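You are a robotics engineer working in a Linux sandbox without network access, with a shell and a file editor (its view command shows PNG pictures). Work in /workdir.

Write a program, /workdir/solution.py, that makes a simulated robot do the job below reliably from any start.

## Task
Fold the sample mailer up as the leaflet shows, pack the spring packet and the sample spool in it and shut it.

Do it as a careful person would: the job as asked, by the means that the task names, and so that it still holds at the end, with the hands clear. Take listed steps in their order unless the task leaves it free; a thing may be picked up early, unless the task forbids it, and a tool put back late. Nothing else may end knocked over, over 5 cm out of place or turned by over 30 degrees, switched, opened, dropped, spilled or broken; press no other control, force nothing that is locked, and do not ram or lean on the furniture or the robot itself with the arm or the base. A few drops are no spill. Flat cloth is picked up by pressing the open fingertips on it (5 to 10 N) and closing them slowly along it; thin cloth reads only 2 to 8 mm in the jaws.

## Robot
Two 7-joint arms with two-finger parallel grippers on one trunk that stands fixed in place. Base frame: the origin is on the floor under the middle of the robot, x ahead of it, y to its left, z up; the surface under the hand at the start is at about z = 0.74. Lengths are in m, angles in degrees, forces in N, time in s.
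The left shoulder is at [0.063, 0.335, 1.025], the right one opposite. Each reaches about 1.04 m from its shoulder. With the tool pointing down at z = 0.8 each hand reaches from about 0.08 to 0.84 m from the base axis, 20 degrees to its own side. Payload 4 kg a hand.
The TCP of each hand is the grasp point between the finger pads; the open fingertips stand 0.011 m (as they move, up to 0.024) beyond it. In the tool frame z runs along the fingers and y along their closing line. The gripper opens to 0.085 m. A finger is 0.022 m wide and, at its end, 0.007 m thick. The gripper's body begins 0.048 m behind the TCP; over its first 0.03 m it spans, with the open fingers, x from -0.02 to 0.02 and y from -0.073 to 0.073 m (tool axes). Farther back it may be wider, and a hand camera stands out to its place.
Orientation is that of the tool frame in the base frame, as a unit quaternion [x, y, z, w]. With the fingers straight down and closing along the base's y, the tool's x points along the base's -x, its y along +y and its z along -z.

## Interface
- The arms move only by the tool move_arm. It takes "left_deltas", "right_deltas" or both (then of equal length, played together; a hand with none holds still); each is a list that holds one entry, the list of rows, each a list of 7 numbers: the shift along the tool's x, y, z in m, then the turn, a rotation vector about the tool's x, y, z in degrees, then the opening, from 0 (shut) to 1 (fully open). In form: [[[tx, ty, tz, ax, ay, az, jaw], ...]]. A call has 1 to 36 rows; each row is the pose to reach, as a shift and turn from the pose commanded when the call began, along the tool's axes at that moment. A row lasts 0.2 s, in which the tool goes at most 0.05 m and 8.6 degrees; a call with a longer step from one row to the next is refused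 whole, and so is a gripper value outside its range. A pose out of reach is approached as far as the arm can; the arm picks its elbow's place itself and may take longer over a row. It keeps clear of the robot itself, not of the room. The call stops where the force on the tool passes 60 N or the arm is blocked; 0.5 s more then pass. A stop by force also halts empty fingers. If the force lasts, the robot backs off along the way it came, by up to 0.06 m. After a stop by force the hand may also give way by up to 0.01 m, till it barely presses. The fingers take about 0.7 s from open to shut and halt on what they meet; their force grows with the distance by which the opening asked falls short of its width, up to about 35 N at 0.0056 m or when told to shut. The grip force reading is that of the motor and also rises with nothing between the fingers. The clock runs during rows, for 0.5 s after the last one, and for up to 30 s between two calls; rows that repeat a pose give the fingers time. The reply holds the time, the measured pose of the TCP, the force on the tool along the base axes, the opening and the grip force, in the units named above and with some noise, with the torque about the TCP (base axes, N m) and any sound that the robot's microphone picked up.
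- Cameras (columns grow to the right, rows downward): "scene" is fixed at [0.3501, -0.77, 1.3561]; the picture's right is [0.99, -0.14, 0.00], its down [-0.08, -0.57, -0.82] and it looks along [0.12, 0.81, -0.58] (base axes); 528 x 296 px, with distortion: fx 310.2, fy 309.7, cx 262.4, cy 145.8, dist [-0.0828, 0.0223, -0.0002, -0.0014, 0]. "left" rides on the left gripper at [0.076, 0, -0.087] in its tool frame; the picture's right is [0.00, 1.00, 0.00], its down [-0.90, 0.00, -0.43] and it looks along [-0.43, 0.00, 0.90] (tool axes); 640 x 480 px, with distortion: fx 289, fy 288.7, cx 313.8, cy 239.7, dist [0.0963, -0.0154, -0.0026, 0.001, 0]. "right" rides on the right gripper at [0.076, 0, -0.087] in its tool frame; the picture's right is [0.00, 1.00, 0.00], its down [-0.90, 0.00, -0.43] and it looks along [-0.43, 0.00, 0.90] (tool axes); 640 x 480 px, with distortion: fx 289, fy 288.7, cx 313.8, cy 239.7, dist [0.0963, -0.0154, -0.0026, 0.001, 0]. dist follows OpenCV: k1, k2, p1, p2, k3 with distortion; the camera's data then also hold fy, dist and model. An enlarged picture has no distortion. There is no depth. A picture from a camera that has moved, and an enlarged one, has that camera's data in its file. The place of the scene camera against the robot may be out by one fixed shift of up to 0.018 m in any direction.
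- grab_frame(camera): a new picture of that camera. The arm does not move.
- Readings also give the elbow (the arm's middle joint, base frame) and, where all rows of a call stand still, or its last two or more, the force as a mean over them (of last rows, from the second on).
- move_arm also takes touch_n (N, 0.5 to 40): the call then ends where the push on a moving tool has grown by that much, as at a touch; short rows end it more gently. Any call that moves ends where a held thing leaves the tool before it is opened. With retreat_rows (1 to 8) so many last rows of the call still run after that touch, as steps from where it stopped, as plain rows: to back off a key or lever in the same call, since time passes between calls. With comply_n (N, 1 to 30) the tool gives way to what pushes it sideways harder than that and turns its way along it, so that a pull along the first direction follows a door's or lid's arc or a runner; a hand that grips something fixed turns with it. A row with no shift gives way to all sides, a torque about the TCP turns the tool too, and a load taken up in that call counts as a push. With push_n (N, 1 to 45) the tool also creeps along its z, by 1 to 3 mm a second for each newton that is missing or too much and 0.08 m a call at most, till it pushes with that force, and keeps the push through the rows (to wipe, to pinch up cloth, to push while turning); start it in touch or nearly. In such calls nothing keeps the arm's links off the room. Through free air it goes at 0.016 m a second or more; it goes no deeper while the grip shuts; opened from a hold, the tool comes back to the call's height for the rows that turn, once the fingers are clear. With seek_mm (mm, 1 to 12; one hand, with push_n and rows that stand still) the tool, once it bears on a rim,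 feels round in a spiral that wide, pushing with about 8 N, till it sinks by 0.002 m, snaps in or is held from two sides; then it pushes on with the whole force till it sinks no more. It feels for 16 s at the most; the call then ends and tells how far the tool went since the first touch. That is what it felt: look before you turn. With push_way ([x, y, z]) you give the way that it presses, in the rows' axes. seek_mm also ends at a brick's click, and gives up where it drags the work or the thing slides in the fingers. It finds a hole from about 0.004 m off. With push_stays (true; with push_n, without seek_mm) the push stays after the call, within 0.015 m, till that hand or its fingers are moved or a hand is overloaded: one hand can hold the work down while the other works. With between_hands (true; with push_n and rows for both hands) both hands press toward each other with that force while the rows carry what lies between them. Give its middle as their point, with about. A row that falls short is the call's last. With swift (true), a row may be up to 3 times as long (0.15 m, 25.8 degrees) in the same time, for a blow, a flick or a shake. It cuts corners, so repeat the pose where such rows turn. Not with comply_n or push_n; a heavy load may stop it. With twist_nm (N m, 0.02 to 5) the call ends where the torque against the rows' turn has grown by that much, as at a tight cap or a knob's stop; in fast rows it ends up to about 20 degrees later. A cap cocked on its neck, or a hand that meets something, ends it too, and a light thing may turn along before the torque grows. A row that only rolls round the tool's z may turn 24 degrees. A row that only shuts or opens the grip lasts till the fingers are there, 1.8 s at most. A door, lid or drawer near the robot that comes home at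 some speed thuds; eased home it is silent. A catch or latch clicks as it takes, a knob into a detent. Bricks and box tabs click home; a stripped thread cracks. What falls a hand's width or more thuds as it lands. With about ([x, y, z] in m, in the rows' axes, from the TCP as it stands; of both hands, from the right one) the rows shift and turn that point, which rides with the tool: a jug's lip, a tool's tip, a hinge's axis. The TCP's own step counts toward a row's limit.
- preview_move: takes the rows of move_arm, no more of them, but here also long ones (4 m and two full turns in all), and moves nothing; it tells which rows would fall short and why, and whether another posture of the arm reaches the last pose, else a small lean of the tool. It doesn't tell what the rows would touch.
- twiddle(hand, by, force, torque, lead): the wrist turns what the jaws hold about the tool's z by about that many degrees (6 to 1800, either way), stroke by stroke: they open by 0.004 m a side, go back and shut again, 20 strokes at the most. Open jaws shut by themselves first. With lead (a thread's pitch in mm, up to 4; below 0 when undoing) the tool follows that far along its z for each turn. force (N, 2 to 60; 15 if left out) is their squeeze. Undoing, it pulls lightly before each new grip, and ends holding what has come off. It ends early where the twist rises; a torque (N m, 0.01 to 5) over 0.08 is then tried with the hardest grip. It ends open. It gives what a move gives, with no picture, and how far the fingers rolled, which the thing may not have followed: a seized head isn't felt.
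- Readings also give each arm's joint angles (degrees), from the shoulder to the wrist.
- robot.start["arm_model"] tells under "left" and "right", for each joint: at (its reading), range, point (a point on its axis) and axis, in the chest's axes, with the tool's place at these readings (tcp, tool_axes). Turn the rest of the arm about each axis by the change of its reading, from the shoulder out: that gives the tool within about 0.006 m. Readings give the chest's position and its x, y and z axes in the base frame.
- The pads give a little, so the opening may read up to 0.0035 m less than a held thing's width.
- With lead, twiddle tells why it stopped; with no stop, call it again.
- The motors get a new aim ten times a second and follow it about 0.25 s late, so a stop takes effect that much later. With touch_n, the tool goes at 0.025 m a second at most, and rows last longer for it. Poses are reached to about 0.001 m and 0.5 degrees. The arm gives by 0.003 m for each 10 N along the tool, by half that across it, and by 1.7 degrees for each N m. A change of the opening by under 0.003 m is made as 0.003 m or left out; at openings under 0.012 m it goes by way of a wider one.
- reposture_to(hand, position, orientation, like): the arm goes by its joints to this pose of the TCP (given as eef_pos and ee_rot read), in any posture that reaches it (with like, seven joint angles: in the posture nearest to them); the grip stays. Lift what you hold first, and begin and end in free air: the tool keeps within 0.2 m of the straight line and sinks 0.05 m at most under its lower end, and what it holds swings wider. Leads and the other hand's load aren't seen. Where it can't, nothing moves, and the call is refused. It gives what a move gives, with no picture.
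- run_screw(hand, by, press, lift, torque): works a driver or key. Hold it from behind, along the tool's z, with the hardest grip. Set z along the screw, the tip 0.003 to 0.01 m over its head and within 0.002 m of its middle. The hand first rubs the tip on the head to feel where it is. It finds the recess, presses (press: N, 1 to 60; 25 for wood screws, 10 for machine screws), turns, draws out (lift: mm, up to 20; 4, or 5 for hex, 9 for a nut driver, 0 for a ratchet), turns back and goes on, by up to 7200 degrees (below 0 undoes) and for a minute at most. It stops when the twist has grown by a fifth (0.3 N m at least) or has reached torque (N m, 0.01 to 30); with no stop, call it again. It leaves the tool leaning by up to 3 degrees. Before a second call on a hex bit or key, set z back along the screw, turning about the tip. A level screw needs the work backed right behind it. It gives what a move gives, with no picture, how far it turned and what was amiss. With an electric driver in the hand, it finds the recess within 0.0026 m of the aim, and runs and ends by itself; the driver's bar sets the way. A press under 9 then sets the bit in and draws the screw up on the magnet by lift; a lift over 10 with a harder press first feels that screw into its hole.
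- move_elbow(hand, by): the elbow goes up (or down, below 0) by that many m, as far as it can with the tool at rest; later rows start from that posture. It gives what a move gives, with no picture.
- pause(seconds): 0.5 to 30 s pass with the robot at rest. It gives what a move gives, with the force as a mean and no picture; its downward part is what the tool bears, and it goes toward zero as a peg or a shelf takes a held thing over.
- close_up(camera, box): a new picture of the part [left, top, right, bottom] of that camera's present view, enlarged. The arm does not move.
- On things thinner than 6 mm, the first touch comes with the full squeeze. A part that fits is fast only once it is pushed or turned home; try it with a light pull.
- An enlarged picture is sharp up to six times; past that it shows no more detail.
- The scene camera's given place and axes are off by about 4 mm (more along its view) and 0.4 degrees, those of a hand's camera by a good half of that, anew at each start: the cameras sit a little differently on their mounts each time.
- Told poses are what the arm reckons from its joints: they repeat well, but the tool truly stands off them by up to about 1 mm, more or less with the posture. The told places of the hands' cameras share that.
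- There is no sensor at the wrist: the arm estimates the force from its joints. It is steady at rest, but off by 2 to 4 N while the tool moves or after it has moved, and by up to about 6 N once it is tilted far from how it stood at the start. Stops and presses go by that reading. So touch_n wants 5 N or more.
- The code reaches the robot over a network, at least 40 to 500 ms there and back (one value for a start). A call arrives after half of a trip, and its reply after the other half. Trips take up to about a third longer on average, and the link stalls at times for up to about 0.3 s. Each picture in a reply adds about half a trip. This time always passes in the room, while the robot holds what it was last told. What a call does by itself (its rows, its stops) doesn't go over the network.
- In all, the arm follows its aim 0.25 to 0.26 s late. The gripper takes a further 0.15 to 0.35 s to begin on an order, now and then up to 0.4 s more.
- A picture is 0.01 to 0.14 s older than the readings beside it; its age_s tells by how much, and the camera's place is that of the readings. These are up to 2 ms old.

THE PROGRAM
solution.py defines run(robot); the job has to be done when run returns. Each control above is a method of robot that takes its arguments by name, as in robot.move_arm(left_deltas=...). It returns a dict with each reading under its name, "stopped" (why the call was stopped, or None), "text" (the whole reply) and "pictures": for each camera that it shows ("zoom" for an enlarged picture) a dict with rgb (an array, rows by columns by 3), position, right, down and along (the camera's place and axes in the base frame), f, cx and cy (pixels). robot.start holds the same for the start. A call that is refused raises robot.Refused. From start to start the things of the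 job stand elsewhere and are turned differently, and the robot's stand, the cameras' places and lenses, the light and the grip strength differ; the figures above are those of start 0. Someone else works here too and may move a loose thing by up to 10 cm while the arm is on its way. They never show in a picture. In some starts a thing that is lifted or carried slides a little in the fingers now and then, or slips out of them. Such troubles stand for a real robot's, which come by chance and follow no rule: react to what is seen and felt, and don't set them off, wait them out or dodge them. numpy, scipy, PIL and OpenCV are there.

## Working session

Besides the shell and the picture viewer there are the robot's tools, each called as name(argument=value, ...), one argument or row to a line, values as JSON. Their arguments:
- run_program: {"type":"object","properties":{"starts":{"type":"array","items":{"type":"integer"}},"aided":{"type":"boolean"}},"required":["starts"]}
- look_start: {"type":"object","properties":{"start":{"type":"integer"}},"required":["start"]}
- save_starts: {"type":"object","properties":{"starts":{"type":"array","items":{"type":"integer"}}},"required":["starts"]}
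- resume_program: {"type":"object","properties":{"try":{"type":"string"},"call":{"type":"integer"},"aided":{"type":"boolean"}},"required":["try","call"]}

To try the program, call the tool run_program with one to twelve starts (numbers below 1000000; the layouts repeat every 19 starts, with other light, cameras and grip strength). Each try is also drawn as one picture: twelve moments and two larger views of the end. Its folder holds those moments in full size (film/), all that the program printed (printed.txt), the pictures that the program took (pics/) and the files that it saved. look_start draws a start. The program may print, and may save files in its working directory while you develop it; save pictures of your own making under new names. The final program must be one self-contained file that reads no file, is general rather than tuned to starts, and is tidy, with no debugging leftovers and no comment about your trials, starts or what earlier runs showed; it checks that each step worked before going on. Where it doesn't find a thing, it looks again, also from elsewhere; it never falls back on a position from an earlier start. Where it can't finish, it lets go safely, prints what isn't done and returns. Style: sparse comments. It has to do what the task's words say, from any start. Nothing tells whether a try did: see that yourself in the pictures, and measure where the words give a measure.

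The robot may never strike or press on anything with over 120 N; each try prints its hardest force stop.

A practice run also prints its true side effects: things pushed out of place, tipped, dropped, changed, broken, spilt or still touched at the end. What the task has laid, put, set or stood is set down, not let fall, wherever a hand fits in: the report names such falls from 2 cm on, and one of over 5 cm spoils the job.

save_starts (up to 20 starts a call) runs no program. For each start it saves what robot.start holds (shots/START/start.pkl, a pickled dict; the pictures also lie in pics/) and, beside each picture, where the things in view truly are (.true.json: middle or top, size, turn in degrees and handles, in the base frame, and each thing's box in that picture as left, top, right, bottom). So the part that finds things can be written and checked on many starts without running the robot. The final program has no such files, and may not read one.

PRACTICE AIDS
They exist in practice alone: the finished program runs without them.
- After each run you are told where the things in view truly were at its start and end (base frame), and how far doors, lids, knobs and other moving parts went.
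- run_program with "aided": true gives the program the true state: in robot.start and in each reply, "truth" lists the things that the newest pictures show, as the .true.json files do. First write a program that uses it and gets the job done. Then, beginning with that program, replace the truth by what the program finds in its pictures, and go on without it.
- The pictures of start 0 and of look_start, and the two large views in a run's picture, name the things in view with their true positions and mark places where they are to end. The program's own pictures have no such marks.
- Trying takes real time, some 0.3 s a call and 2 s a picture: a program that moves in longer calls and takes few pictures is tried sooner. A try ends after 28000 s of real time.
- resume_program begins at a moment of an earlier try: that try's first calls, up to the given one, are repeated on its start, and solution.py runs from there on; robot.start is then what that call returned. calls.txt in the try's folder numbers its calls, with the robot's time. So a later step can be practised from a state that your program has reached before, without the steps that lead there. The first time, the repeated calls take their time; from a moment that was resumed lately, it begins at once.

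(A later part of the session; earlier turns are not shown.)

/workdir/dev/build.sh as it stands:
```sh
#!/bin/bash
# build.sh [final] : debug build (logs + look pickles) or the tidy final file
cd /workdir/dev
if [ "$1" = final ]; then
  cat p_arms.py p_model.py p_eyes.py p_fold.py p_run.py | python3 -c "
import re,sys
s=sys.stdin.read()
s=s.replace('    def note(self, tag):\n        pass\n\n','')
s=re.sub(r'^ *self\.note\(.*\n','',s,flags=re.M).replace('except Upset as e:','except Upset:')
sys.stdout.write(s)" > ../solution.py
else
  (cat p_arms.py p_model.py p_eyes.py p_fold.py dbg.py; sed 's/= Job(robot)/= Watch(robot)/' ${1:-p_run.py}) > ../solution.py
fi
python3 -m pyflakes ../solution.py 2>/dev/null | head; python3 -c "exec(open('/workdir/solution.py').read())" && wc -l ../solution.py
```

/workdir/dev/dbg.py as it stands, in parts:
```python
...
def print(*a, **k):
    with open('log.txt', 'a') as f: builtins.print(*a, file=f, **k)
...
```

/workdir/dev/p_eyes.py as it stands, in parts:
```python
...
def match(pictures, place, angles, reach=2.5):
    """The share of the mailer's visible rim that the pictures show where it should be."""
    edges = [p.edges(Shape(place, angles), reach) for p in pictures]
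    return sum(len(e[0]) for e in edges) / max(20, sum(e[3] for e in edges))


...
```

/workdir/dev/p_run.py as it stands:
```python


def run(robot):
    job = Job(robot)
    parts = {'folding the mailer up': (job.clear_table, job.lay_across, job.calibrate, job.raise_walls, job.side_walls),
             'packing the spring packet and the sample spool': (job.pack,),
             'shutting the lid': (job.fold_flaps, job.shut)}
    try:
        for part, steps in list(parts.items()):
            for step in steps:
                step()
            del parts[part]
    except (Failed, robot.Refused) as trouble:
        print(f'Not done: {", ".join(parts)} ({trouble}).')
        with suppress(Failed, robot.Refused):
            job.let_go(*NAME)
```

run_program(
  starts=[5,33,39,44,46,50],
  aided=true,
)

```text
start 5: the program ran to its end; ended at 739 s after 276 calls; force stops 0; side effects: none; picture: runs/044_start5/film.png
truly, at the start (base frame, m): sample mailer middle [0.534, 0.087, 0.741], turned -46.0 degrees; spring packet middle [0.685, -0.292, 0.749], turned -98.0 degrees; sample mailer inside top [0.537, 0.09, 0.743], turned -46.0 degrees; sample spool middle [0.635, 0.423, 0.749], turned 23.0 degrees; sample mailer right front ear middle [0.551, -0.056, 0.741], turned to -0.0 degrees (shut 90.0, open 0.0); sample mailer right outer wall middle [0.621, -0.003, 0.741], turned to -0.0 degrees (shut 90.0, open 0.0); sample mailer right wall top middle [0.645, -0.028, 0.741], turned to 0.0 degrees (shut 90.0, open 0.0); sample mailer front wall middle [0.471, 0.026, 0.741], turned to 0.0 degrees (shut 90.0, open 0.0); sample mailer right inner wall middle [0.669, -0.052, 0.741], turned to 0.0 degrees (shut 90.0, open 0.0); sample mailer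 right back ear middle [0.676, 0.065, 0.741], turned to 0.0 degrees (shut 90.0, open 0.0); sample mailer left back ear middle [0.516, 0.23, 0.741], turned to 0.0 degrees (shut 90.0, open 0.0); sample mailer left inner wall middle [0.399, 0.227, 0.741], turned to 0.0 degrees (shut 90.0, open 0.0); sample mailer left wall top middle [0.423, 0.202, 0.741], turned to 0.0 degrees (shut 90.0, open 0.0); sample mailer left outer wall middle [0.447, 0.177, 0.741], turned to -0.0 degrees (shut 90.0, open 0.0); sample mailer left lid wing middle [0.586, 0.284, 0.741], turned to 0.0 degrees (shut 90.0, open 0.0); sample mailer left front ear middle [0.392, 0.11, 0.741], turned to -0.0 degrees (shut 90.0, open 0.0)
truly, at the end (base frame, m): sample mailer middle [0.504, 0.002, 0.741], turned -89.0 degrees; sample mailer right wall top middle [0.506, -0.088, 0.805], turned to 83.9 degrees (shut 90.0, open 0.0); sample mailer left wall top middle [0.502, 0.092, 0.805], turned to 89.1 degrees (shut 90.0, open 0.0); sample mailer right outer wall middle [0.506, -0.091, 0.773], turned to 89.6 degrees (shut 90.0, open 0.0); sample mailer left outer wall middle [0.502, 0.096, 0.773], turned to 89.6 degrees (shut 90.0, open 0.0); sample mailer right inner wall middle [0.506, -0.084, 0.774], turned to 95.4 degrees (shut 90.0, open 0.0); sample mailer right lid wing middle [0.507, -0.078, 0.779], turned to 94.8 degrees (shut 90.0, open 0.0); sample mailer left inner wall middle [0.502, 0.089, 0.774], turned to 90.3 degrees (shut 90.0, open 0.0); sample mailer left lid wing middle [0.504, 0.082, 0.779], turned to 95.4 degrees (shut 90.0, open 0.0); sample mailer lid middle [0.505, 0.002, 0.802], turned to 91.5 degrees (shut 90.0, open 0.0); sample mailer front wall middle [0.447, 0.001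, 0.773], turned to 89.4 degrees (shut 90.0, open 0.0); sample mailer tuck flap middle [0.45, 0.001, 0.772], turned to 88.1 degrees (shut 90.0, open 0.0); sample mailer back wall middle [0.56, 0.004, 0.773], turned to 90.9 degrees (shut 90.0, open 0.0)
truly, parts that move: sample mailer right front ear turns from 90 (shut) to 0 (open) degrees: -0 at the start, -27.9 to 166.7 on the way, 89.5 at the end; sample mailer right outer wall turns from 90 (shut) to 0 (open) degrees: -0 at the start, -0 to 90.4 on the way, 89.6 at the end; sample mailer right wall top turns from 90 (shut) to 0 (open) degrees: 0 at the start, -0.2 to 99.4 on the way, 83.9 at the end; sample mailer front wall turns from 90 (shut) to 0 (open) degrees: 0 at the start, 0 to 147 on the way, 89.4 at the end; sample mailer right inner wall turns from 90 (shut) to 0 (open) degrees: 0 at the start, 0 to 105.6 on the way, 95.4 at the end; sample mailer right back ear turns from 90 (shut) to 0 (open) degrees: 0 at the start, -27.8 to 167.7 on the way, 89.5 at the end; sample mailer left back ear turns from 90 (shut) to 0 (open) degrees: 0 at the start, -27.8 to 161.1 on the way, 89.5 at the end; sample mailer left inner wall turns from 90 (shut) to 0 (open) degrees: 0 at the start, 0 to 98.9 on the way, 90.3 at the end

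start 33: the program ran to its end; ended at 680 s after 254 calls; force stops 0; side effects: none; picture: runs/044_start33/film.png
truly, at the start (base frame, m): sample mailer middle [0.425, -0.017, 0.741], turned -141.0 degrees; spring packet middle [0.355, -0.345, 0.749], turned -41.0 degrees; sample mailer inside top [0.428, -0.02, 0.743], turned -141.0 degrees; sample spool middle [0.527, 0.179, 0.749], turned -70.0 degrees; sample mailer left front ear middle [0.46, 0.123, 0.741], turned to -0.0 degrees (shut 90.0, open 0.0); sample mailer left inner wall middle [0.576, 0.105, 0.741], turned to 0.0 degrees (shut 90.0, open 0.0); sample mailer left wall top middle [0.55, 0.083, 0.741], turned to 0.0 degrees (shut 90.0, open 0.0); sample mailer left outer wall middle [0.523, 0.062, 0.741], turned to -0.0 degrees (shut 90.0, open 0.0); sample mailer front wall middle [0.37, 0.051, 0.741], turned to 0.0 degrees (shut 90.0, open 0.0); sample mailer right lid wing middle [0.454, -0.219, 0.741], turned to 0.0 degrees (shut 90.0, open 0.0); sample mailer left back ear middle [0.569, -0.012, 0.741], turned to 0.0 degrees (shut 90.0, open 0.0); sample mailer tuck flap middle [0.587, -0.217, 0.741], turned to -0.0 degrees (shut 90.0, open 0.0); sample mailer lid middle [0.535, -0.153, 0.741], turned to -0.0 degrees (shut 90.0, open 0.0); sample mailer right back ear middle [0.391, -0.157, 0.741], turned to 0.0 degrees (shut 90.0, open 0.0); sample mailer back wall middle [0.481, -0.086, 0.741], turned to -0.0 degrees (shut 90.0, open 0.0); sample mailer left lid wing middle [0.617, -0.087, 0.741], turned to 0.0 degrees (shut 90.0, open 0.0)
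truly, at the end (base frame, m): sample mailer middle [0.504, 0.001, 0.741], turned -89.0 degrees; sample mailer right wall top middle [0.506, -0.089, 0.805], turned to 88.9 degrees (shut 90.0, open 0.0); sample mailer left wall top middle [0.503, 0.092, 0.805], turned to 88.7 degrees (shut 90.0, open 0.0); sample mailer right outer wall middle [0.506, -0.092, 0.773], turned to 89.6 degrees (shut 90.0, open 0.0); sample mailer left outer wall middle [0.503, 0.095, 0.773], turned to 89.6 degrees (shut 90.0, open 0.0); sample mailer right inner wall middle [0.506, -0.085, 0.774], turned to 90.5 degrees (shut 90.0, open 0.0); sample mailer left inner wall middle [0.503, 0.088, 0.774], turned to 90.7 degrees (shut 90.0, open 0.0); sample mailer right lid wing middle [0.506, -0.076, 0.779], turned to 101.2 degrees (shut 90.0, open 0.0); sample mailer left lid wing middle [0.504, 0.079, 0.779], turned to 101.2 degrees (shut 90.0, open 0.0); sample mailer lid middle [0.505, 0.001, 0.802], turned to 91.4 degrees (shut 90.0, open 0.0); sample mailer front wall middle [0.447, 0.0, 0.773], turned to 89.3 degrees (shut 90.0, open 0.0); sample mailer tuck flap middle [0.45, 0.001, 0.772], turned to 88.1 degrees (shut 90.0, open 0.0); sample mailer back wall middle [0.56, 0.002, 0.773], turned to 91.0 degrees (shut 90.0, open 0.0); leaflet middle [0.838, -0.054, 0.873], turned -72.0 degrees
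truly, parts that move: sample mailer left front ear turns from 90 (shut) to 0 (open) degrees: -0 at the start, -27.9 to 166.8 on the way, 89.5 at the end; sample mailer left inner wall turns from 90 (shut) to 0 (open) degrees: 0 at the start, 0 to 106.6 on the way, 90.7 at the end; sample mailer left wall top turns from 90 (shut) to 0 (open) degrees: 0 at the start, -0.1 to 99.3 on the way, 88.7 at the end; sample mailer left outer wall turns from 90 (shut) to 0 (open) degrees: -0 at the start, -0 to 90.4 on the way, 89.6 at the end; sample mailer front wall turns from 90 (shut) to 0 (open) degrees: 0 at the start, 0 to 147 on the way, 89.3 at the end; sample mailer right lid wing turns from 90 (shut) to 0 (open) degrees: 0 at the start, 0 to 172 on the way, 101.2 at the end; sample mailer left back ear turns from 90 (shut) to 0 (open) degrees: 0 at the start, -28.8 to 162.9 on the way, 89.5 at the end; sample mailer tuck flap turns from 90 (shut) to 0 (open) degrees: -0 at the start, -0 to 115.3 on the way, 88.1 at the end

start 39: the program ran to its end; ended at 747 s after 268 calls; force stops 0; side effects: none; picture: runs/044_start39/film.png
truly, at the start (base frame, m): sample mailer middle [0.507, -0.047, 0.741], turned -88.0 degrees; spring packet middle [0.376, -0.285, 0.749], turned 62.0 degrees; sample mailer inside top [0.511, -0.047, 0.743], turned -88.0 degrees; sample spool middle [0.579, 0.328, 0.749], turned -118.0 degrees; sample mailer right outer wall middle [0.511, -0.172, 0.741], turned to -0.0 degrees (shut 90.0, open 0.0); sample mailer right wall top middle [0.512, -0.206, 0.741], turned to 0.0 degrees (shut 90.0, open 0.0); sample mailer right inner wall middle [0.513, -0.241, 0.741], turned to 0.0 degrees (shut 90.0, open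 0.0); sample mailer right front ear middle [0.424, -0.164, 0.741], turned to -0.0 degrees (shut 90.0, open 0.0); sample mailer right back ear middle [0.597, -0.159, 0.741], turned to 0.0 degrees (shut 90.0, open 0.0); sample mailer left inner wall middle [0.502, 0.147, 0.741], turned to 0.0 degrees (shut 90.0, open 0.0); sample mailer left wall top middle [0.503, 0.113, 0.741], turned to 0.0 degrees (shut 90.0, open 0.0); sample mailer left outer wall middle [0.504, 0.078, 0.741], turned to -0.0 degrees (shut 90.0, open 0.0); sample mailer front wall middle [0.42, -0.049, 0.741], turned to 0.0 degrees (shut 90.0, open 0.0); sample mailer back wall middle [0.595, -0.044, 0.741], turned to -0.0 degrees (shut 90.0, open 0.0); sample mailer left back ear middle [0.591, 0.071, 0.741], turned to 0.0 degrees (shut 90.0, open 0.0); sample mailer right lid wing middle [0.685, -0.147, 0.741], turned to 0.0 degrees (shut 90.0, open 0.0)
truly, at the end (base frame, m): sample mailer middle [0.505, 0.002, 0.741], turned -89.0 degrees; sample mailer right wall top middle [0.507, -0.088, 0.805], turned to 90.0 degrees (shut 90.0, open 0.0); sample mailer left wall top middle [0.504, 0.092, 0.805], turned to 86.1 degrees (shut 90.0, open 0.0); sample mailer right outer wall middle [0.507, -0.091, 0.773], turned to 89.6 degrees (shut 90.0, open 0.0); sample mailer left outer wall middle [0.504, 0.096, 0.773], turned to 89.6 degrees (shut 90.0, open 0.0); sample mailer right lid wing middle [0.507, -0.078, 0.779], turned to 94.4 degrees (shut 90.0, open 0.0); sample mailer right inner wall middle [0.506, -0.084, 0.774], turned to 89.4 degrees (shut 90.0, open 0.0); sample mailer left inner wall middle [0.504, 0.088, 0.774], turned to 93.2 degrees (shut 90.0, open 0.0); sample mailer lid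 middle [0.506, 0.002, 0.802], turned to 91.4 degrees (shut 90.0, open 0.0); sample mailer front wall middle [0.448, 0.001, 0.773], turned to 89.3 degrees (shut 90.0, open 0.0); sample mailer tuck flap middle [0.451, 0.001, 0.772], turned to 88.2 degrees (shut 90.0, open 0.0); sample mailer back wall middle [0.561, 0.003, 0.773], turned to 91.0 degrees (shut 90.0, open 0.0)
truly, parts that move: sample mailer right outer wall turns from 90 (shut) to 0 (open) degrees: -0 at the start, -0 to 90.4 on the way, 89.6 at the end; sample mailer right wall top turns from 90 (shut) to 0 (open) degrees: 0 at the start, -0.1 to 99.6 on the way, 90 at the end; sample mailer right inner wall turns from 90 (shut) to 0 (open) degrees: 0 at the start, 0 to 99.2 on the way, 89.4 at the end; sample mailer right front ear turns from 90 (shut) to 0 (open) degrees: -0 at the start, -27.9 to 163.4 on the way, 89.5 at the end; sample mailer right back ear turns from 90 (shut) to 0 (open) degrees: 0 at the start, -33.8 to 169.1 on the way, 89.5 at the end; sample mailer left inner wall turns from 90 (shut) to 0 (open) degrees: 0 at the start, 0 to 108.6 on the way, 93.2 at the end; sample mailer left wall top turns from 90 (shut) to 0 (open) degrees: 0 at the start, -1 to 98.8 on the way, 86.1 at the end; sample mailer left outer wall turns from 90 (shut) to 0 (open) degrees: -0 at the start, -1.2 to 90.4 on the way, 89.6 at the end

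start 44: the program ran to its end; ended at 652 s after 274 calls; force stops 0; side effects: none; picture: runs/044_start44/film.png
truly, at the start (base frame, m): sample mailer middle [0.553, 0.037, 0.741], turned 109.0 degrees; spring packet middle [0.394, -0.276, 0.749], turned 112.0 degrees; sample mailer inside top [0.549, 0.036, 0.743], turned 109.0 degrees; sample spool middle [0.344, 0.221, 0.749], turned 161.0 degrees; sample mailer right inner wall middle [0.489, 0.22, 0.741], turned to 0.0 degrees (shut 90.0, open 0.0); sample mailer right wall top middle [0.5, 0.188, 0.741], turned to 0.0 degrees (shut 90.0, open 0.0); sample mailer right outer wall middle [0.512, 0.155, 0.741], turned to -0.0 degrees (shut 90.0, open 0.0); sample mailer left lid wing middle [0.423, -0.12, 0.741], turned to 0.0 degrees (shut 90.0, open 0.0); sample mailer left back ear middle [0.51, -0.1, 0.741], turned to 0.0 degrees (shut 90.0, open 0.0); sample mailer right front ear middle [0.597, 0.174, 0.741], turned to -0.0 degrees (shut 90.0, open 0.0); sample mailer right back ear middle [0.433, 0.117, 0.741], turned to 0.0 degrees (shut 90.0, open 0.0); sample mailer left inner wall middle [0.618, -0.146, 0.741], turned to 0.0 degrees (shut 90.0, open 0.0); sample mailer left wall top middle [0.606, -0.114, 0.741], turned to 0.0 degrees (shut 90.0, open 0.0); sample mailer left outer wall middle [0.595, -0.081, 0.741], turned to -0.0 degrees (shut 90.0, open 0.0); sample mailer right lid wing middle [0.353, 0.078, 0.741], turned to 0.0 degrees (shut 90.0, open 0.0); sample mailer lid middle [0.389, -0.021, 0.741], turned to -0.0 degrees (shut 90.0, open 0.0)
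truly, at the end (base frame, m): sample mailer middle [0.508, 0.001, 0.741], turned -89.0 degrees; sample mailer right wall top middle [0.509, -0.089, 0.805], turned to 86.7 degrees (shut 90.0, open 0.0); sample mailer left wall top middle [0.506, 0.092, 0.805], turned to 86.0 degrees (shut 90.0, open 0.0); sample mailer right outer wall middle [0.509, -0.092, 0.773], turned to 89.6 degrees (shut 90.0, open 0.0); sample mailer left outer wall middle [0.506, 0.095, 0.773], turned to 89.6 degrees (shut 90.0, open 0.0); sample mailer right lid wing middle [0.51, -0.079, 0.779], turned to 93.7 degrees (shut 90.0, open 0.0); sample mailer right inner wall middle [0.509, -0.085, 0.774], turned to 92.6 degrees (shut 90.0, open 0.0); sample mailer left inner wall middle [0.506, 0.088, 0.774], turned to 93.3 degrees (shut 90.0, open 0.0); sample mailer lid middle [0.508, 0.001, 0.802], turned to 91.4 degrees (shut 90.0, open 0.0); sample mailer front wall middle [0.451, 0.001, 0.773], turned to 89.3 degrees (shut 90.0, open 0.0); sample mailer tuck flap middle [0.454, 0.001, 0.772], turned to 88.2 degrees (shut 90.0, open 0.0); sample mailer back wall middle [0.564, 0.002, 0.773], turned to 91.0 degrees (shut 90.0, open 0.0); leaflet middle [0.826, 0.005, 0.873], turned -83.0 degrees
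truly, parts that move: sample mailer right inner wall turns from 90 (shut) to 0 (open) degrees: 0 at the start, 0 to 102.8 on the way, 92.6 at the end; sample mailer right wall top turns from 90 (shut) to 0 (open) degrees: 0 at the start, 0 to 99 on the way, 86.7 at the end; sample mailer right outer wall turns from 90 (shut) to 0 (open) degrees: -0 at the start, -0 to 90.4 on the way, 89.6 at the end; sample mailer left lid wing turns from 90 (shut) to 0 (open) degrees: 0 at the start, -1.2 to 172 on the way, 101.1 at the end; sample mailer left back ear turns from 90 (shut) to 0 (open) degrees: 0 at the start, -36 to 172 on the way, 89.5 at the end; sample mailer right front ear turns from 90 (shut) to 0 (open) degrees: -0 at the start, -27.9 to 163.6 on the way, 89.5 at the end; sample mailer right back ear turns from 90 (shut) to 0 (open) degrees: 0 at the start, -36 to 161.3 on the way, 89.5 at the end; sample mailer left inner wall turns from 90 (shut) to 0 (open) degrees: 0 at the start, 0 to 100.8 on the way, 93.3 at the end

start 46: the program ran to its end; ended at 672 s after 253 calls; force stops 0; side effects: none; picture: runs/044_start46/film.png
truly, at the start (base frame, m): sample mailer middle [0.449, 0.053, 0.741], turned 169.0 degrees; spring packet middle [0.514, -0.384, 0.749], turned -97.0 degrees; sample mailer inside top [0.448, 0.05, 0.743], turned 169.0 degrees; sample spool middle [0.596, 0.212, 0.749], turned 16.0 degrees; sample mailer front wall middle [0.466, 0.139, 0.741], turned to 0.0 degrees (shut 90.0, open 0.0); sample mailer left front ear middle [0.579, 0.116, 0.741], turned to -0.0 degrees (shut 90.0, open 0.0); sample mailer right front ear middle [0.353, 0.161, 0.741], turned to -0.0 degrees (shut 90.0, open 0.0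); sample mailer left outer wall middle [0.572, 0.029, 0.741], turned to -0.0 degrees (shut 90.0, open 0.0); sample mailer left wall top middle [0.606, 0.022, 0.741], turned to 0.0 degrees (shut 90.0, open 0.0); sample mailer tuck flap middle [0.399, -0.199, 0.741], turned to -0.0 degrees (shut 90.0, open 0.0); sample mailer right outer wall middle [0.326, 0.078, 0.741], turned to -0.0 degrees (shut 90.0, open 0.0); sample mailer left lid wing middle [0.518, -0.139, 0.741], turned to 0.0 degrees (shut 90.0, open 0.0); sample mailer left inner wall middle [0.639, 0.015, 0.741], turned to 0.0 degrees (shut 90.0, open 0.0); sample mailer lid middle [0.415, -0.118, 0.741], turned to -0.0 degrees (shut 90.0, open 0.0); sample mailer back wall middle [0.432, -0.033, 0.741], turned to -0.0 degrees (shut 90.0, open 0.0); sample mailer right wall top middle [0.292, 0.085, 0.741], turned to -0.0 degrees (shut 90.0, open 0.0)
truly, at the end (base frame, m): sample mailer middle [0.505, -0.001, 0.741], turned -88.0 degrees; sample mailer right wall top middle [0.508, -0.091, 0.805], turned to 88.3 degrees (shut 90.0, open 0.0); sample mailer left wall top middle [0.503, 0.089, 0.805], turned to 86.6 degrees (shut 90.0, open 0.0); sample mailer right outer wall middle [0.508, -0.094, 0.773], turned to 89.6 degrees (shut 90.0, open 0.0); sample mailer left outer wall middle [0.503, 0.093, 0.773], turned to 89.6 degrees (shut 90.0, open 0.0); sample mailer right inner wall middle [0.508, -0.087, 0.774], turned to 91.0 degrees (shut 90.0, open 0.0); sample mailer left inner wall middle [0.503, 0.085, 0.774], turned to 92.8 degrees (shut 90.0, open 0.0); sample mailer left lid wing middle [0.504, 0.079, 0.779], turned to 94.4 degrees (shut 90.0, open 0.0); sample mailer right lid wing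 middle [0.509, -0.078, 0.779], turned to 101.2 degrees (shut 90.0, open 0.0); sample mailer lid middle [0.506, -0.001, 0.802], turned to 91.5 degrees (shut 90.0, open 0.0); sample mailer front wall middle [0.449, -0.002, 0.773], turned to 89.4 degrees (shut 90.0, open 0.0); sample mailer tuck flap middle [0.452, -0.002, 0.772], turned to 88.1 degrees (shut 90.0, open 0.0); sample mailer back wall middle [0.561, 0.001, 0.773], turned to 91.0 degrees (shut 90.0, open 0.0); leaflet middle [0.81, -0.137, 0.873], turned -107.0 degrees
truly, parts that move: sample mailer front wall turns from 90 (shut) to 0 (open) degrees: 0 at the start, 0 to 146.8 on the way, 89.4 at the end; sample mailer left front ear turns from 90 (shut) to 0 (open) degrees: -0 at the start, -27.9 to 162.6 on the way, 89.5 at the end; sample mailer right front ear turns from 90 (shut) to 0 (open) degrees: -0 at the start, -27.9 to 171 on the way, 89.5 at the end; sample mailer left outer wall turns from 90 (shut) to 0 (open) degrees: -0 at the start, -0 to 90.4 on the way, 89.6 at the end; sample mailer left wall top turns from 90 (shut) to 0 (open) degrees: 0 at the start, -0.1 to 99.4 on the way, 86.6 at the end; sample mailer tuck flap turns from 90 (shut) to 0 (open) degrees: -0 at the start, -0 to 115.2 on the way, 88.1 at the end; sample mailer right outer wall turns from 90 (shut) to 0 (open) degrees: -0 at the start, -0 to 90.5 on the way, 89.6 at the end; sample mailer left lid wing turns from 90 (shut) to 0 (open) degrees: 0 at the start, -1.5 to 172 on the way, 94.4 at the end

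start 50: the program ran to its end; ended at 736 s after 253 calls; force stops 0; side effects: none; picture: runs/044_start50/film.png
truly, at the start (base frame, m): sample mailer middle [0.528, -0.039, 0.741], turned 148.0 degrees; spring packet middle [0.513, -0.348, 0.749], turned 62.0 degrees; sample mailer inside top [0.526, -0.043, 0.743], turned 148.0 degrees; sample spool middle [0.392, 0.304, 0.749], turned 57.0 degrees; sample mailer right front ear middle [0.476, 0.095, 0.741], turned to -0.0 degrees (shut 90.0, open 0.0); sample mailer front wall middle [0.574, 0.035, 0.741], turned to 0.0 degrees (shut 90.0, open 0.0); sample mailer right wall top middle [0.392, 0.045, 0.741], turned to 0.0 degrees (shut 90.0, open 0.0); sample mailer right outer wall middle [0.422, 0.027, 0.741], turned to -0.0 degrees (shut 90.0, open 0.0); sample mailer right inner wall middle [0.363, 0.063, 0.741], turned to 0.0 degrees (shut 90.0, open 0.0); sample mailer left lid wing middle [0.525, -0.243, 0.741], turned to 0.0 degrees (shut 90.0, open 0.0); sample mailer lid middle [0.436, -0.187, 0.741], turned to -0.0 degrees (shut 90.0, open 0.0); sample mailer left back ear middle [0.58, -0.174, 0.741], turned to 0.0 degrees (shut 90.0, open 0.0); sample mailer back wall middle [0.481, -0.114, 0.741], turned to -0.0 degrees (shut 90.0, open 0.0); sample mailer tuck flap middle [0.392, -0.257, 0.741], turned to -0.0 degrees (shut 90.0, open 0.0); sample mailer left outer wall middle [0.634, -0.105, 0.741], turned to -0.0 degrees (shut 90.0, open 0.0); sample mailer right lid wing middle [0.346, -0.132, 0.741], turned to 0.0 degrees (shut 90.0, open 0.0)
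truly, at the end (base frame, m): sample mailer middle [0.504, 0.0, 0.741], turned -89.0 degrees; sample mailer left wall top middle [0.502, 0.09, 0.805], turned to 89.4 degrees (shut 90.0, open 0.0); sample mailer right wall top middle [0.505, -0.09, 0.805], turned to 86.9 degrees (shut 90.0, open 0.0); sample mailer left outer wall middle [0.502, 0.093, 0.773], turned to 89.6 degrees (shut 90.0, open 0.0); sample mailer right outer wall middle [0.505, -0.094, 0.773], turned to 89.6 degrees (shut 90.0, open 0.0); sample mailer left inner wall middle [0.503, 0.086, 0.774], turned to 90.0 degrees (shut 90.0, open 0.0); sample mailer left lid wing middle [0.504, 0.077, 0.779], turned to 101.4 degrees (shut 90.0, open 0.0); sample mailer right inner wall middle [0.505, -0.086, 0.774], turned to 92.5 degrees (shut 90.0, open 0.0); sample mailer right lid wing middle [0.506, -0.08, 0.779], turned to 95.5 degrees (shut 90.0, open 0.0); sample mailer lid middle [0.504, 0.0, 0.802], turned to 91.5 degrees (shut 90.0, open 0.0); sample mailer front wall middle [0.447, -0.001, 0.773], turned to 89.3 degrees (shut 90.0, open 0.0); sample mailer tuck flap middle [0.45, -0.001, 0.772], turned to 88.1 degrees (shut 90.0, open 0.0); sample mailer back wall middle [0.56, 0.001, 0.773], turned to 90.9 degrees (shut 90.0, open 0.0); leaflet middle [0.864, -0.07, 0.873], turned -90.0 degrees
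truly, parts that move: sample mailer right front ear turns from 90 (shut) to 0 (open) degrees: -0 at the start, -27.9 to 164.3 on the way, 89.5 at the end; sample mailer front wall turns from 90 (shut) to 0 (open) degrees: 0 at the start, 0 to 146.9 on the way, 89.3 at the end; sample mailer right wall top turns from 90 (shut) to 0 (open) degrees: 0 at the start, 0 to 98.5 on the way, 86.9 at the end; sample mailer right outer wall turns from 90 (shut) to 0 (open) degrees: -0 at the start, -0 to 90.4 on the way, 89.6 at the end; sample mailer right inner wall turns from 90 (shut) to 0 (open) degrees: 0 at the start, 0 to 99.4 on the way, 92.5 at the end; sample mailer left lid wing turns from 90 (shut) to 0 (open) degrees: 0 at the start, -1.3 to 172 on the way, 101.4 at the end; sample mailer lid turns from 90 (shut) to 0 (open) degrees: -0 at the start, -1.3 to 91.5 on the way, 91.5 at the end; sample mailer left back ear turns from 90 (shut) to 0 (open) degrees: 0 at the start, -27.8 to 163.5 on the way, 89.5 at the end
```

```bash
cd /workdir/dev; ./build.sh final; cp ../solution.py final_v1.py; cut -c1-165 ../runs/044_start44/log.txt | grep -v '^   !.*left the tool'; cat ../runs/044_start*/printed.txt
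```

```text
1012 ../solution.py
ITEM 1 seek packet [288. 399.  22.] err [12.  5.]
ITEM 2 seek packet [272.5 395.5  22. ] err [-3.5  1.5]
ITEM 3 pick packet [273. 394.  22.] err [-3.  0.]
picked t=33  FL 1 -1 0 FR -1 -1 -1 g 0.0 41.6
ITEM 4 seek packet [451. 540.  -1.] err [-2.  1.]
ITEM 5 seek spool [-226.  349.    0.] err [-5.  5.]
ITEM 6 seek spool [-216.  342.    0.] err [ 5. -2.]
ITEM 7 pick spool None
UPSET it has been moved t=55  FL 0 -2 0 FR -1 -1 0 g 80.3 0.0
ITEM 8 seek spool [-292.   385.5    0. ] err [ 3.  -1.5]
ITEM 9 seek spool [-290.5  385.5    0. ] err [ 4.5 -1.5]
ITEM 10 pick spool [-292.5  384.5    0. ] err [ 2.5 -2.5]
picked t=69  FL 0 -2 -1 FR -1 0 -1 g 51.5 24.0
ITEM 11 seek spool [-450.  439.    0.] err [ 4. -2.]
LOOK 12 clear_table t=82 [ -38.8  557.3 -160.6] m 0.53 err [-1.8  4.3 -0.1]
UPSET it has been moved t=88  off [ 1.8 -4.3  0. ]  FL 0 0 2 FR 0 -1 2 g 0.0 0.0
LOOK 14 survey_across t=98 [ -36.1  558.4 -160.2] m 0.76 err [ 2.4  3.7 -0.5]
turned t=116  off [-0.4  0.4 -0.4]  FL 1 -3 0 FR -2 -1 -1 g 0.0 0.0
LOOK 16 survey_across t=120 [-43.1 438.7 -90.4] m 0.72 err [ 2.3  3.3 -0. ]
lifted t=149 F=24 off [ 0.5 -0.7 -0.1]  FL 1 0 0 FR 14 -5 41 g 0.0 85.0
over t=165 F=147 lfe=-28 rfe=-28 off [ 0.2 -0.3 -0. ]  FL -6 -1 7 FR 13 -4 40 g 0.0 85.0
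front t=169 F=88 lfe=-13 rfe=-13 off [-0.  -0.3 -0.2]  FL 0 -2 1 FR 13 -4 40 g 0.0 85.0
   ! 174.0 right hand out of reach, approached as far as the arm can: row 1
   ! 175.2 left hand out of reach, approached as far as the arm can: row 1
LOOK 21 survey_across t=176 [-46.2 436.2 -90.6] m 0.99 err [-0.   0.8 -0.1] F=88/88 B=0/0 lfe=-12/-13 rfe=-11/-13 K=-1/0
tuck t=193 K=24 off [ 0.6 -0.8  0.4]  FL -16 -6 41 FR -1 0 0 g 85.0 0.0
pinched t=200 K=90 off [ 0.6 -0.8  0.4]  FL -15 -5 41 FR 1 0 1 g 85.0 3.2
raised t=209 B=40 L=3 K=46 off [0.  0.2 0.1]  FL -5 -6 37 FR -5 -1 -4 g 85.0 3.2
   ! 216.1 left hand out of reach, approached as far as the arm can: row 1
LOOK 23 survey_across t=217 [-46.  437.1 -90.7] m 0.92 err [ 0.2  0.7 -0.2] F=87/88 B=29/28 lfe=-11/-13 rfe=-11/-13 K=40/39
over t=255 B=150 lbe=-36 rbe=-36 L=1 K=38 off [-1.3  1.8 -0.5]  FL -4 -11 32 FR -1 0 10 g 85.0 0.0
back t=259 B=90 lbe=-18 rbe=-18 off [-1.2  1.8 -0.5]  FL -4 -12 33 FR 0 3 -2 g 85.0 0.0
LOOK 25 survey_across t=266 [-46.9 438.5 -91.1] m 0.94 err [ 0.5  0.7 -0.2] F=89/87 B=91/90 lfe=-12/-13 rfe=-12/-13 lbe=-19/-18 rbe=-19/-18 K=37/38
taken t=286 B=86 off [ 2.3 -1.6  0.3]  FL 0 1 0 FR 0 2 -2 g 2.9 84.8
LOOK 26 view t=288 [  0.9 500.1   0.2] m 0.80 err [-1.3  1.5 -0. ] B=88/86 rfe=-13/-13 rbe=-18
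ear t=296 B=83 rbe=161 off [ 1.1 -0.8  0.4]  FL 0 1 0 FR -1 1 -2 g 2.9 12.0
ear t=305 B=81 rfe=164 rbe=86 off [ 1.1 -1.3 -0.2]  FL 2 -1 0 FR 0 4 -3 g 3.2 12.8
LOOK 27 view t=311 [  1.1 499.9   0.3] m 0.86 err [-1.   1.3  0.1] B=81/81 rfe=90/87 rbe=87/86
under t=317 F=76 rfe=87 lbe=-16 lO=1 rO=2 off [ 2.9 -2.2  0. ] tilt 12 FL 1 -1 -2 FR 1 2 -3 g 2.9 0.0
LOOK 28 view t=327 [  0.2 500.    0.1] m 0.81 err [-1.9  0.7 -0.3] B=81/81 rO=29
square t=334 F=87 B=87 rT=1 rI=1 off [ 1.9 -0.7  0.2]  FL 2 2 -1 FR 0 3 -2 g 2.9 40.3
flat t=344 rfe=90 rbe=90 rO=90 rT=99 rI=11 off [ 1.8 -0.7  0.3]  FL 0 0 -1 FR 0 0 4 g 2.9 45.1
down t=347 rI=58 off [ 1.8 -1.3  0. ]  FL 0 1 -4 FR 0 0 4 g 2.9 32.8
rock t=352 rT=78 rI=103 off [ 2.2 -2.4 -0.5]  FL 0 -2 -1 FR 1 2 7 g 3.2 9.1
   ! 360.3 heard: click, click
seat t=362 F=88 B=88 rT=87 rI=93 off [ 1.  -1.8 -0.1] tilt 1 FL -3 -4 0 FR 2 1 0 g 2.9 11.5
let go t=365 rO=90 L=-0 off [ 1.8 -1.4  0.1] tilt 1 FL 1 -1 -2 FR 0 0 0 g 2.9 27.5
LOOK 29 view t=370 [ -0.1 499.7  -0.1] m 0.79 err [-2.2  1.1 -0.3] B=89/88
taken t=382 rI=94 off [ 0.4 -0.8  0.1] tilt 1 FL 1 0 -2 FR -1 0 -1 g 24.3 9.1
LOOK 30 view t=388 [  1.3 504.2   0.5] m 0.69 err [0.4 3.9 0.6] B=90/88 lfe=-13/-13 lbe=-17
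ear t=396 lbe=172 off [-0.7 -2.8 -1.4] tilt 1 FL -1 1 -3 FR -2 1 0 g 12.5 9.6
ear t=406 lfe=161 lbe=92 off [-0.7 -4.6 -0.2] tilt 1 FL 0 2 -2 FR -1 0 1 g 12.5 9.1
LOOK 31 view t=411 [  1.7 503.4   0.5] m 0.75 err [0.8 3.7 0.4] B=90/88 lfe=81/85 lbe=93/92
under t=417  off [ 1.2 -3.8 -0.2] tilt 9 FL -2 -1 -1 FR 0 -1 0 g 0.0 9.1
LOOK 32 view t=426 [  3.7 503.6   0.4] m 0.72 err [3.  3.3 0.7] B=90/88 lO=29
square t=432 lT=1 lI=1 lW=-1 off [-3.  -3.3 -0.7] tilt 1 FL -2 1 0 FR -2 0 -1 g 40.0 9.1
flat t=442 lfe=90 lO=90 lT=99 lI=11 off [-3.1 -3.5 -0.9] tilt 1 FL -2 0 4 FR 1 0 -1 g 46.1 9.1
down t=446 lbe=90 lI=56 off [-2.1 -3.2 -0.7]  FL -2 -1 4 FR 2 0 -2 g 33.3 9.1
   ! 450.8 heard: click, click
rock t=451 lT=80 lI=101 off [-1.8 -5.3 -0.1]  FL -2 1 4 FR 2 -1 -2 g 9.1 9.6
seat t=461 lbe=90 lT=86 lI=93 off [-2.4 -7.   0.5]  FL -4 2 2 FR 3 -3 0 g 12.0 9.6
let go t=464 B=89 K=36 off [-2.8 -3.9 -0.3]  FL 2 1 -2 FR 0 0 -1 g 26.9 9.1
LOOK 33 view t=469 [  3.2 502.9   0.5] m 0.80 err [2.5 2.6 0.8] B=90/89
LOOK 34 survey_sides t=478 [  0.4 501.7  -0.7] m 0.77 err [-0.2  1.7 -0.7] L=-0 K=33
ITEM 35 seek packet [452.5 540.5  -1. ] err [-0.5  1.5]
ITEM 36 pick packet [452. 540.   0.] err [-1.  1.]
picked t=488  off [ 0.1 -1.5  0.5]  FL -2 -1 -3 FR -1 0 -1 g 85.0 41.3
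LOOK 37 put_in t=494 [  3.8 501.9   0.1] m 0.78 err [3.3 1.8 0.1]
lowered t=499 rI=93 off [-3.2 -1.7 -0.2]  FL -1 -1 -2 FR -1 0 0 g 85.0 41.3
LOOK 38 survey_sides t=508 [  1.5 501.3  -0.4] m 0.82 err [ 0.2  1.3 -0.4] L=-1 K=30
ITEM 39 look packet [ 48.5 508.8  89. ] err [6.5 2.8]
ITEM 40 seek spool [-453.  442.    0.] err [1. 1.]
ITEM 41 pick spool [-452.  442.    0.] err [2. 1.]
picked t=520  off [-0.4 -1.6  0.5]  FL 2 -3 -2 FR -1 2 -2 g 51.2 85.0
LOOK 42 put_in t=526 [ -0.4 500.8  -0.2] m 0.79 err [-1.6  0.9 -0.2]
lowered t=532  off [ 1.6 -1.   0.2]  FL 2 -2 -1 FR 0 2 -2 g 51.2 85.0
LOOK 43 survey_sides t=540 [  2.4 501.3  -0.4] m 0.81 err [ 0.4  1.3 -0.4] L=-1 K=30
ITEM 44 look spool [-33.1 506.8   0. ] err [-2.1  0.8]
taken t=548 F=90 off [ 0.9 -0.7 -0.1]  FL -1 -1 -2 FR 1 4 -2 g 85.0 3.2
LOOK 45 view t=550 [  3.5 501.4   0.3] m 0.87 err [2.6 2.1 0.4] L=-1/-1 K=34/36
wing t=564 lW=172 off [-1.6 -1.  -1.3]  FL -2 -1 -2 FR 0 4 -1 g 7.7 3.2
LOOK 46 view t=569 [  3.4 501.5  -0. ] m 0.96 err [2.5 2.9 0.2] lW=101/101
taken t=578 L=-1 lW=101 off [-2.7 -2.3 -0.7]  FL -2 0 0 FR 0 2 -1 g 2.9 24.0
LOOK 47 view t=581 [ -3.6 498.7  -0.3] m 0.79 err [-1.2  0.9  0.2] L=-1/-1 lW=107/101 K=34
wing t=589 rW=172 off [-0.3  0.7  1.3]  FL -3 2 0 FR 2 3 -2 g 3.2 6.7
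LOOK 48 view t=596 [ -4.  498.7   0.4] m 0.82 err [-1.1  0.4  0.3] lW=112/101 rW=95/94
tuck t=603 L=4 rW=94 K=102 off [ 1.1 -1.  -0.5]  FL 0 0 -1 FR -2 2 0 g 2.9 0.0
LOOK 49 view t=610 [ -4.6 498.3  -0.3] m 0.89 err [-1.9  0.7  0.1] L=2/1 lW=106/101 K=50/51
half t=618 L=40 K=115 off [ 1.9 -0.6 -0.1]  FL 1 0 -2 FR 0 2 2 g 2.9 51.5
edge t=622 L=62 K=106 off [2.8 9.4 1.3]  FL -1 2 -3 FR -1 4 0 g 16.0 48.0
in t=624 B=91 L=68 K=104 off [3.  9.5 0.9]  FL 1 3 -2 FR -1 6 0 g 0.0 54.1
held t=628 L=72 K=102 off [3.2 9.3 1. ]  FL -2 1 0 FR 0 2 -2 g 0.0 85.0
pressed t=637 L=91 K=88 off [3.2 9.3 1. ]  FL 1 0 7 FR 0 2 -2 g 0.0 85.0
LOOK 50 survey_sides t=642 [  1.4 508.3   0.7] m 0.83 err [ 2.7  0.7 -0.3] L=85 lW=106/101 K=85
LOOK 51 look t=648 [ -1.5 508.9   0.7] m 0.98 err [-0.2  1.2 -0.3] L=93 lW=106/101
```

View /workdir/runs/044_start44/film.png

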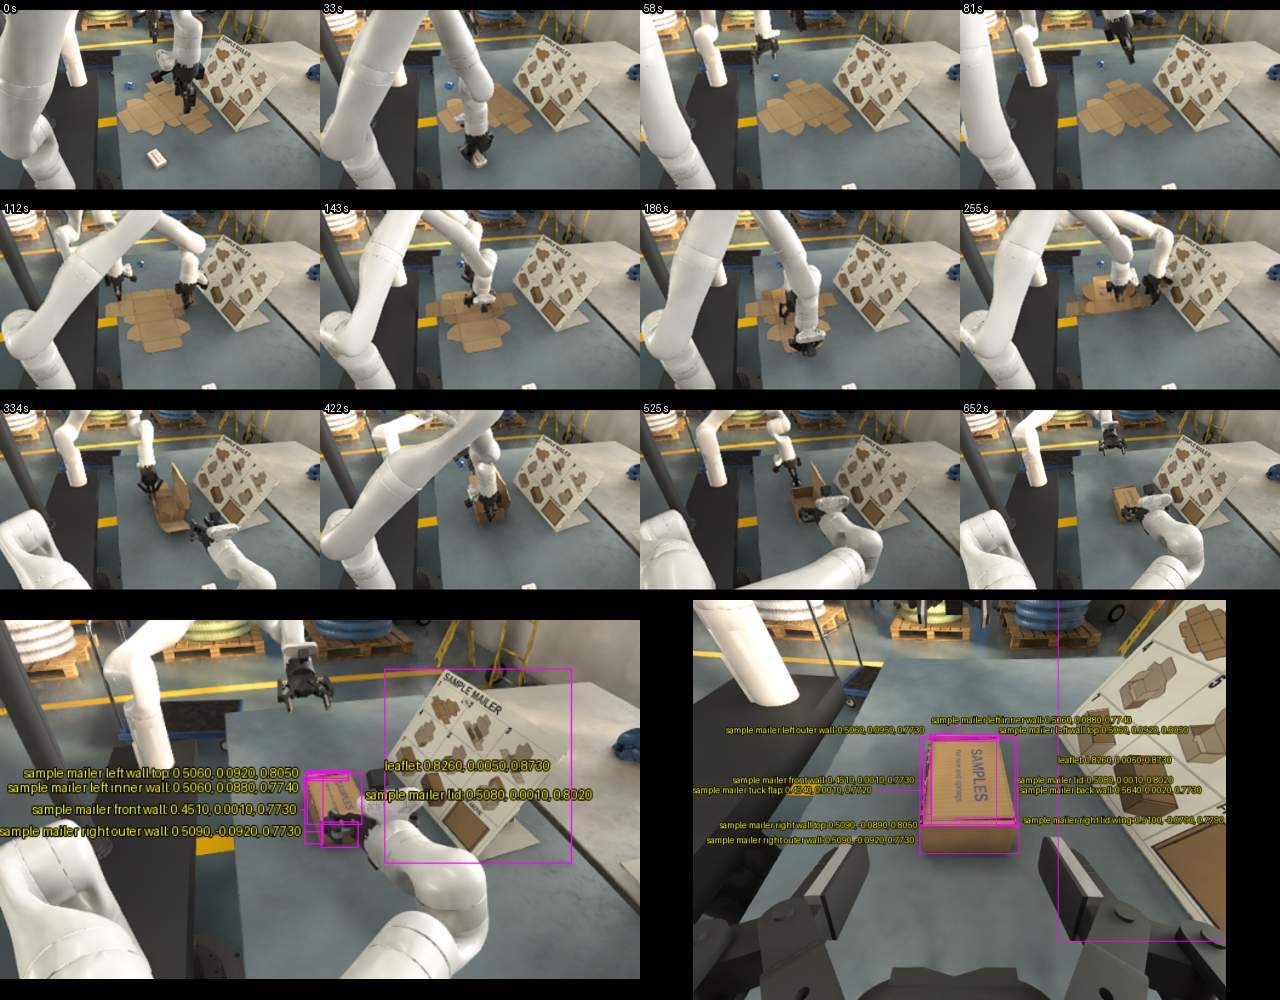

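```bash
cd /workdir/dev; cat > sum.py <<'E'
import sys,re,glob,numpy as np
n=sys.argv[1] if len(sys.argv)>1 else sorted(glob.glob('/workdir/runs/*'))[-1].split('/')[-1][:3]
lim=float(sys.argv[2]) if len(sys.argv)>2 else 3
for d in sorted(glob.glob(f'/workdir/runs/{n}_*')):
    L=open(d+'/log.txt').read().split('\n'); print('==',d.split('/')[-1],' '.join(f"{k}x{sum(l.startswith(k+' ') for l in L)}" for k in('picked','turned','lifted','front','pinched','back','ear','under','square','seat','wing','tuck','half','pressed')))
    cal=False; reach=0
    for l in L:
        if l.startswith('lifted'): cal=True
        m=re.search(r' m ([\d.]+)(?: err \[(.*?)\])?',l)
        if l.startswith('LOOK'):
            e=np.abs(np.array((m.group(2) or '0 0 0').split(),float))*[1,1,3]
            if float(m.group(1))<0.62 or e.max()>(lim if cal else 6) or ' look ' in l: print('  ',l[:150])
        elif l.startswith('ITEM'):
            if 'None' in l: print('  ',l)
        elif l.startswith('   !'):
            if 'click' not in l and not ('left the tool' in l): print(l[:150])
        elif re.match('UPSET|half|edge|opened',l) or "('" in l: print('  ',l[:170])
    try: print(open(d+'/printed.txt').read().strip()[-600:],end='')
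    except OSError: pass
E
python3 sum.py
```

```text
== 044_start33 pickedx4 turnedx1 liftedx1 frontx1 pinchedx1 backx1 earx4 underx2 squarex2 seatx2 wingx2 tuckx2 halfx1 pressedx1
   ! 102.0 right hand out of reach, approached as far as the arm can: row 1
   ! 164.2 right hand out of reach, approached as far as the arm can: row 1
   half t=643 L=39 K=115 off [ 0.1 -0.   0.1]  FL 0 1 2 FR 1 -2 4 g 2.9 52.8
   edge t=646 L=59 off [0.3 4.5 1.1]  FL -2 1 2 FR 0 0 2 g 16.1 47.5
   LOOK 46 look t=675 [ -0.9 504.1   0.8] m 0.97 err [ 0.4 -0.3 -0.2] L=92 lW=106/101
== 044_start39 pickedx4 turnedx1 liftedx2 frontx2 pinchedx1 backx1 earx4 underx2 squarex2 seatx2 wingx2 tuckx2 halfx1 pressedx1
   ! 168.5 right hand out of reach, approached as far as the arm can: row 1
   ! 170.6 left hand out of reach, approached as far as the arm can: row 1
   LOOK 26 view t=423 [  2.9 501.3  -0.1] m 0.61 err [3.3 0.6 0.4] B=90/88
   LOOK 34 put_in t=566 [  1.9 500.4   1.2] m 0.61 err [2.5 0.8 0.8]
   half t=707 L=42 K=115 off [ 1.9  1.  -0.5]  FL 4 2 0 FR -7 2 6 g 3.2 51.2
   edge t=712 F=90 L=60 off [2.8 6.7 0.5]  FL 1 1 0 FR -6 3 4 g 16.0 48.5
   LOOK 48 look t=741 [ -2.2 505.5   0.9] m 0.94 err [-0.2  0.2 -0.1] L=92 lW=110/101
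== 044_start44 pickedx4 turnedx1 liftedx1 frontx1 pinchedx1 backx1 earx4 underx2 squarex2 seatx2 wingx2 tuckx2 halfx1 pressedx1
   ITEM 7 pick spool None
   UPSET it has been moved t=55  FL 0 -2 0 FR -1 -1 0 g 80.3 0.0
   LOOK 12 clear_table t=82 [ -38.8  557.3 -160.6] m 0.53 err [-1.8  4.3 -0.1]
   UPSET it has been moved t=88  off [ 1.8 -4.3  0. ]  FL 0 0 2 FR 0 -1 2 g 0.0 0.0
   ! 174.0 right hand out of reach, approached as far as the arm can: row 1
   ! 175.2 left hand out of reach, approached as far as the arm can: row 1
   ! 216.1 left hand out of reach, approached as far as the arm can: row 1
   LOOK 30 view t=388 [  1.3 504.2   0.5] m 0.69 err [0.4 3.9 0.6] B=90/88 lfe=-13/-13 lbe=-17
   LOOK 31 view t=411 [  1.7 503.4   0.5] m 0.75 err [0.8 3.7 0.4] B=90/88 lfe=81/85 lbe=93/92
   LOOK 32 view t=426 [  3.7 503.6   0.4] m 0.72 err [3.  3.3 0.7] B=90/88 lO=29
   LOOK 37 put_in t=494 [  3.8 501.9   0.1] m 0.78 err [3.3 1.8 0.1]
   half t=618 L=40 K=115 off [ 1.9 -0.6 -0.1]  FL 1 0 -2 FR 0 2 2 g 2.9 51.5
   edge t=622 L=62 K=106 off [2.8 9.4 1.3]  FL -1 2 -3 FR -1 4 0 g 16.0 48.0
   LOOK 51 look t=648 [ -1.5 508.9   0.7] m 0.98 err [-0.2  1.2 -0.3] L=93 lW=106/101
== 044_start46 pickedx4 turnedx1 liftedx1 frontx1 pinchedx1 backx1 earx4 underx2 squarex2 seatx2 wingx2 tuckx2 halfx1 pressedx1
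   LOOK 9 clear_table t=78 [ -49.4  451.4 -101.1] m 0.61 err [4.  2.3 0.2]
   ! 159.5 left hand out of reach, approached as far as the arm can: row 1
   half t=636 L=42 K=115 off [0.2 0.6 0. ]  FL 1 2 3 FR -2 0 6 g 2.8 50.4
   edge t=639 L=60 K=112 off [0.9 7.5 2.1]  FL 0 -1 1 FR 0 5 4 g 16.1 48.3
   LOOK 46 look t=667 [  0.  505.4   1.6] m 0.94 err [-1.   0.  -0.4] L=92 rW=96/101
== 044_start5 pickedx3 turnedx1 liftedx2 frontx2 pinchedx2 backx1 earx4 underx2 squarex2 seatx2 wingx2 tuckx2 halfx1 pressedx1
   LOOK 7 clear_table t=59 [-87.5 535.5  44.6] m 0.58 err [-0.3  1.8  0.6]
   ! 140.9 left hand out of reach, approached as far as the arm can: row 1
   LOOK 18 survey_across t=223 [ 45.3 437.6  91.7] m 0.57 err [ 6.5  0.1 -0.2] F=77/86 B=0/27 lfe=-0/-13 rfe=27/-13 K=40/38
   UPSET it has been moved t=235 F=86 B=27 L=0 K=38 off [-6.4 -0.   0.1] tilt 27 FL 0 -1 0 FR 14 -4 42 g 0.0 85.0
   LOOK 20 survey_across t=244 [ 48.8 437.1  91.7] m 0.62 err [ 6.4 -0.1  0. ] F=71/83 B=0/26 lfe=6/-13 rfe=9/-13 K=39/38
   LOOK 28 view t=435 [  6.1 500.8  -0.3] m 0.58 err [3.9 1.  0.4] B=90/88
   LOOK 31 view t=496 [ -4.  500.9  -0.4] m 0.68 err [-3.8  1.2 -0.3] B=89/88 rO=28
   half t=704 L=41 K=122 off [ 2.4 -1.7 -0.4]  FL -1 0 -1 FR -2 1 3 g 2.9 48.0
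   edge t=707 L=58 off [ 1.6 -0.6  0.2]  FL 0 0 -1 FR 1 2 2 g 16.1 48.0
   LOOK 50 look t=734 [ -3.7 504.4   1.2] m 0.88 err [-1.7  0.4  0.2] L=92 lW=101/95
== 044_start50 pickedx4 turnedx1 liftedx1 frontx1 pinchedx1 backx1 earx4 underx2 squarex2 seatx2 wingx2 tuckx2 halfx1 pressedx1
   ! 176.3 right hand out of reach, approached as far as the arm can: row 1
   ! 179.0 left hand out of reach, approached as far as the arm can: row 1
   half t=696 L=42 K=115 off [ 0.7  1.4 -0. ]  FL 0 -1 4 FR -2 -2 2 g 3.0 50.7
   edge t=699 L=60 K=114 off [1.2 5.5 1. ]  FL 1 1 0 FR -1 0 0 g 15.9 48.5
   LOOK 46 look t=730 [  3.3 502.6   1. ] m 0.90 err [ 3.3 -1.1 -0. ] L=92 rW=91/96
```

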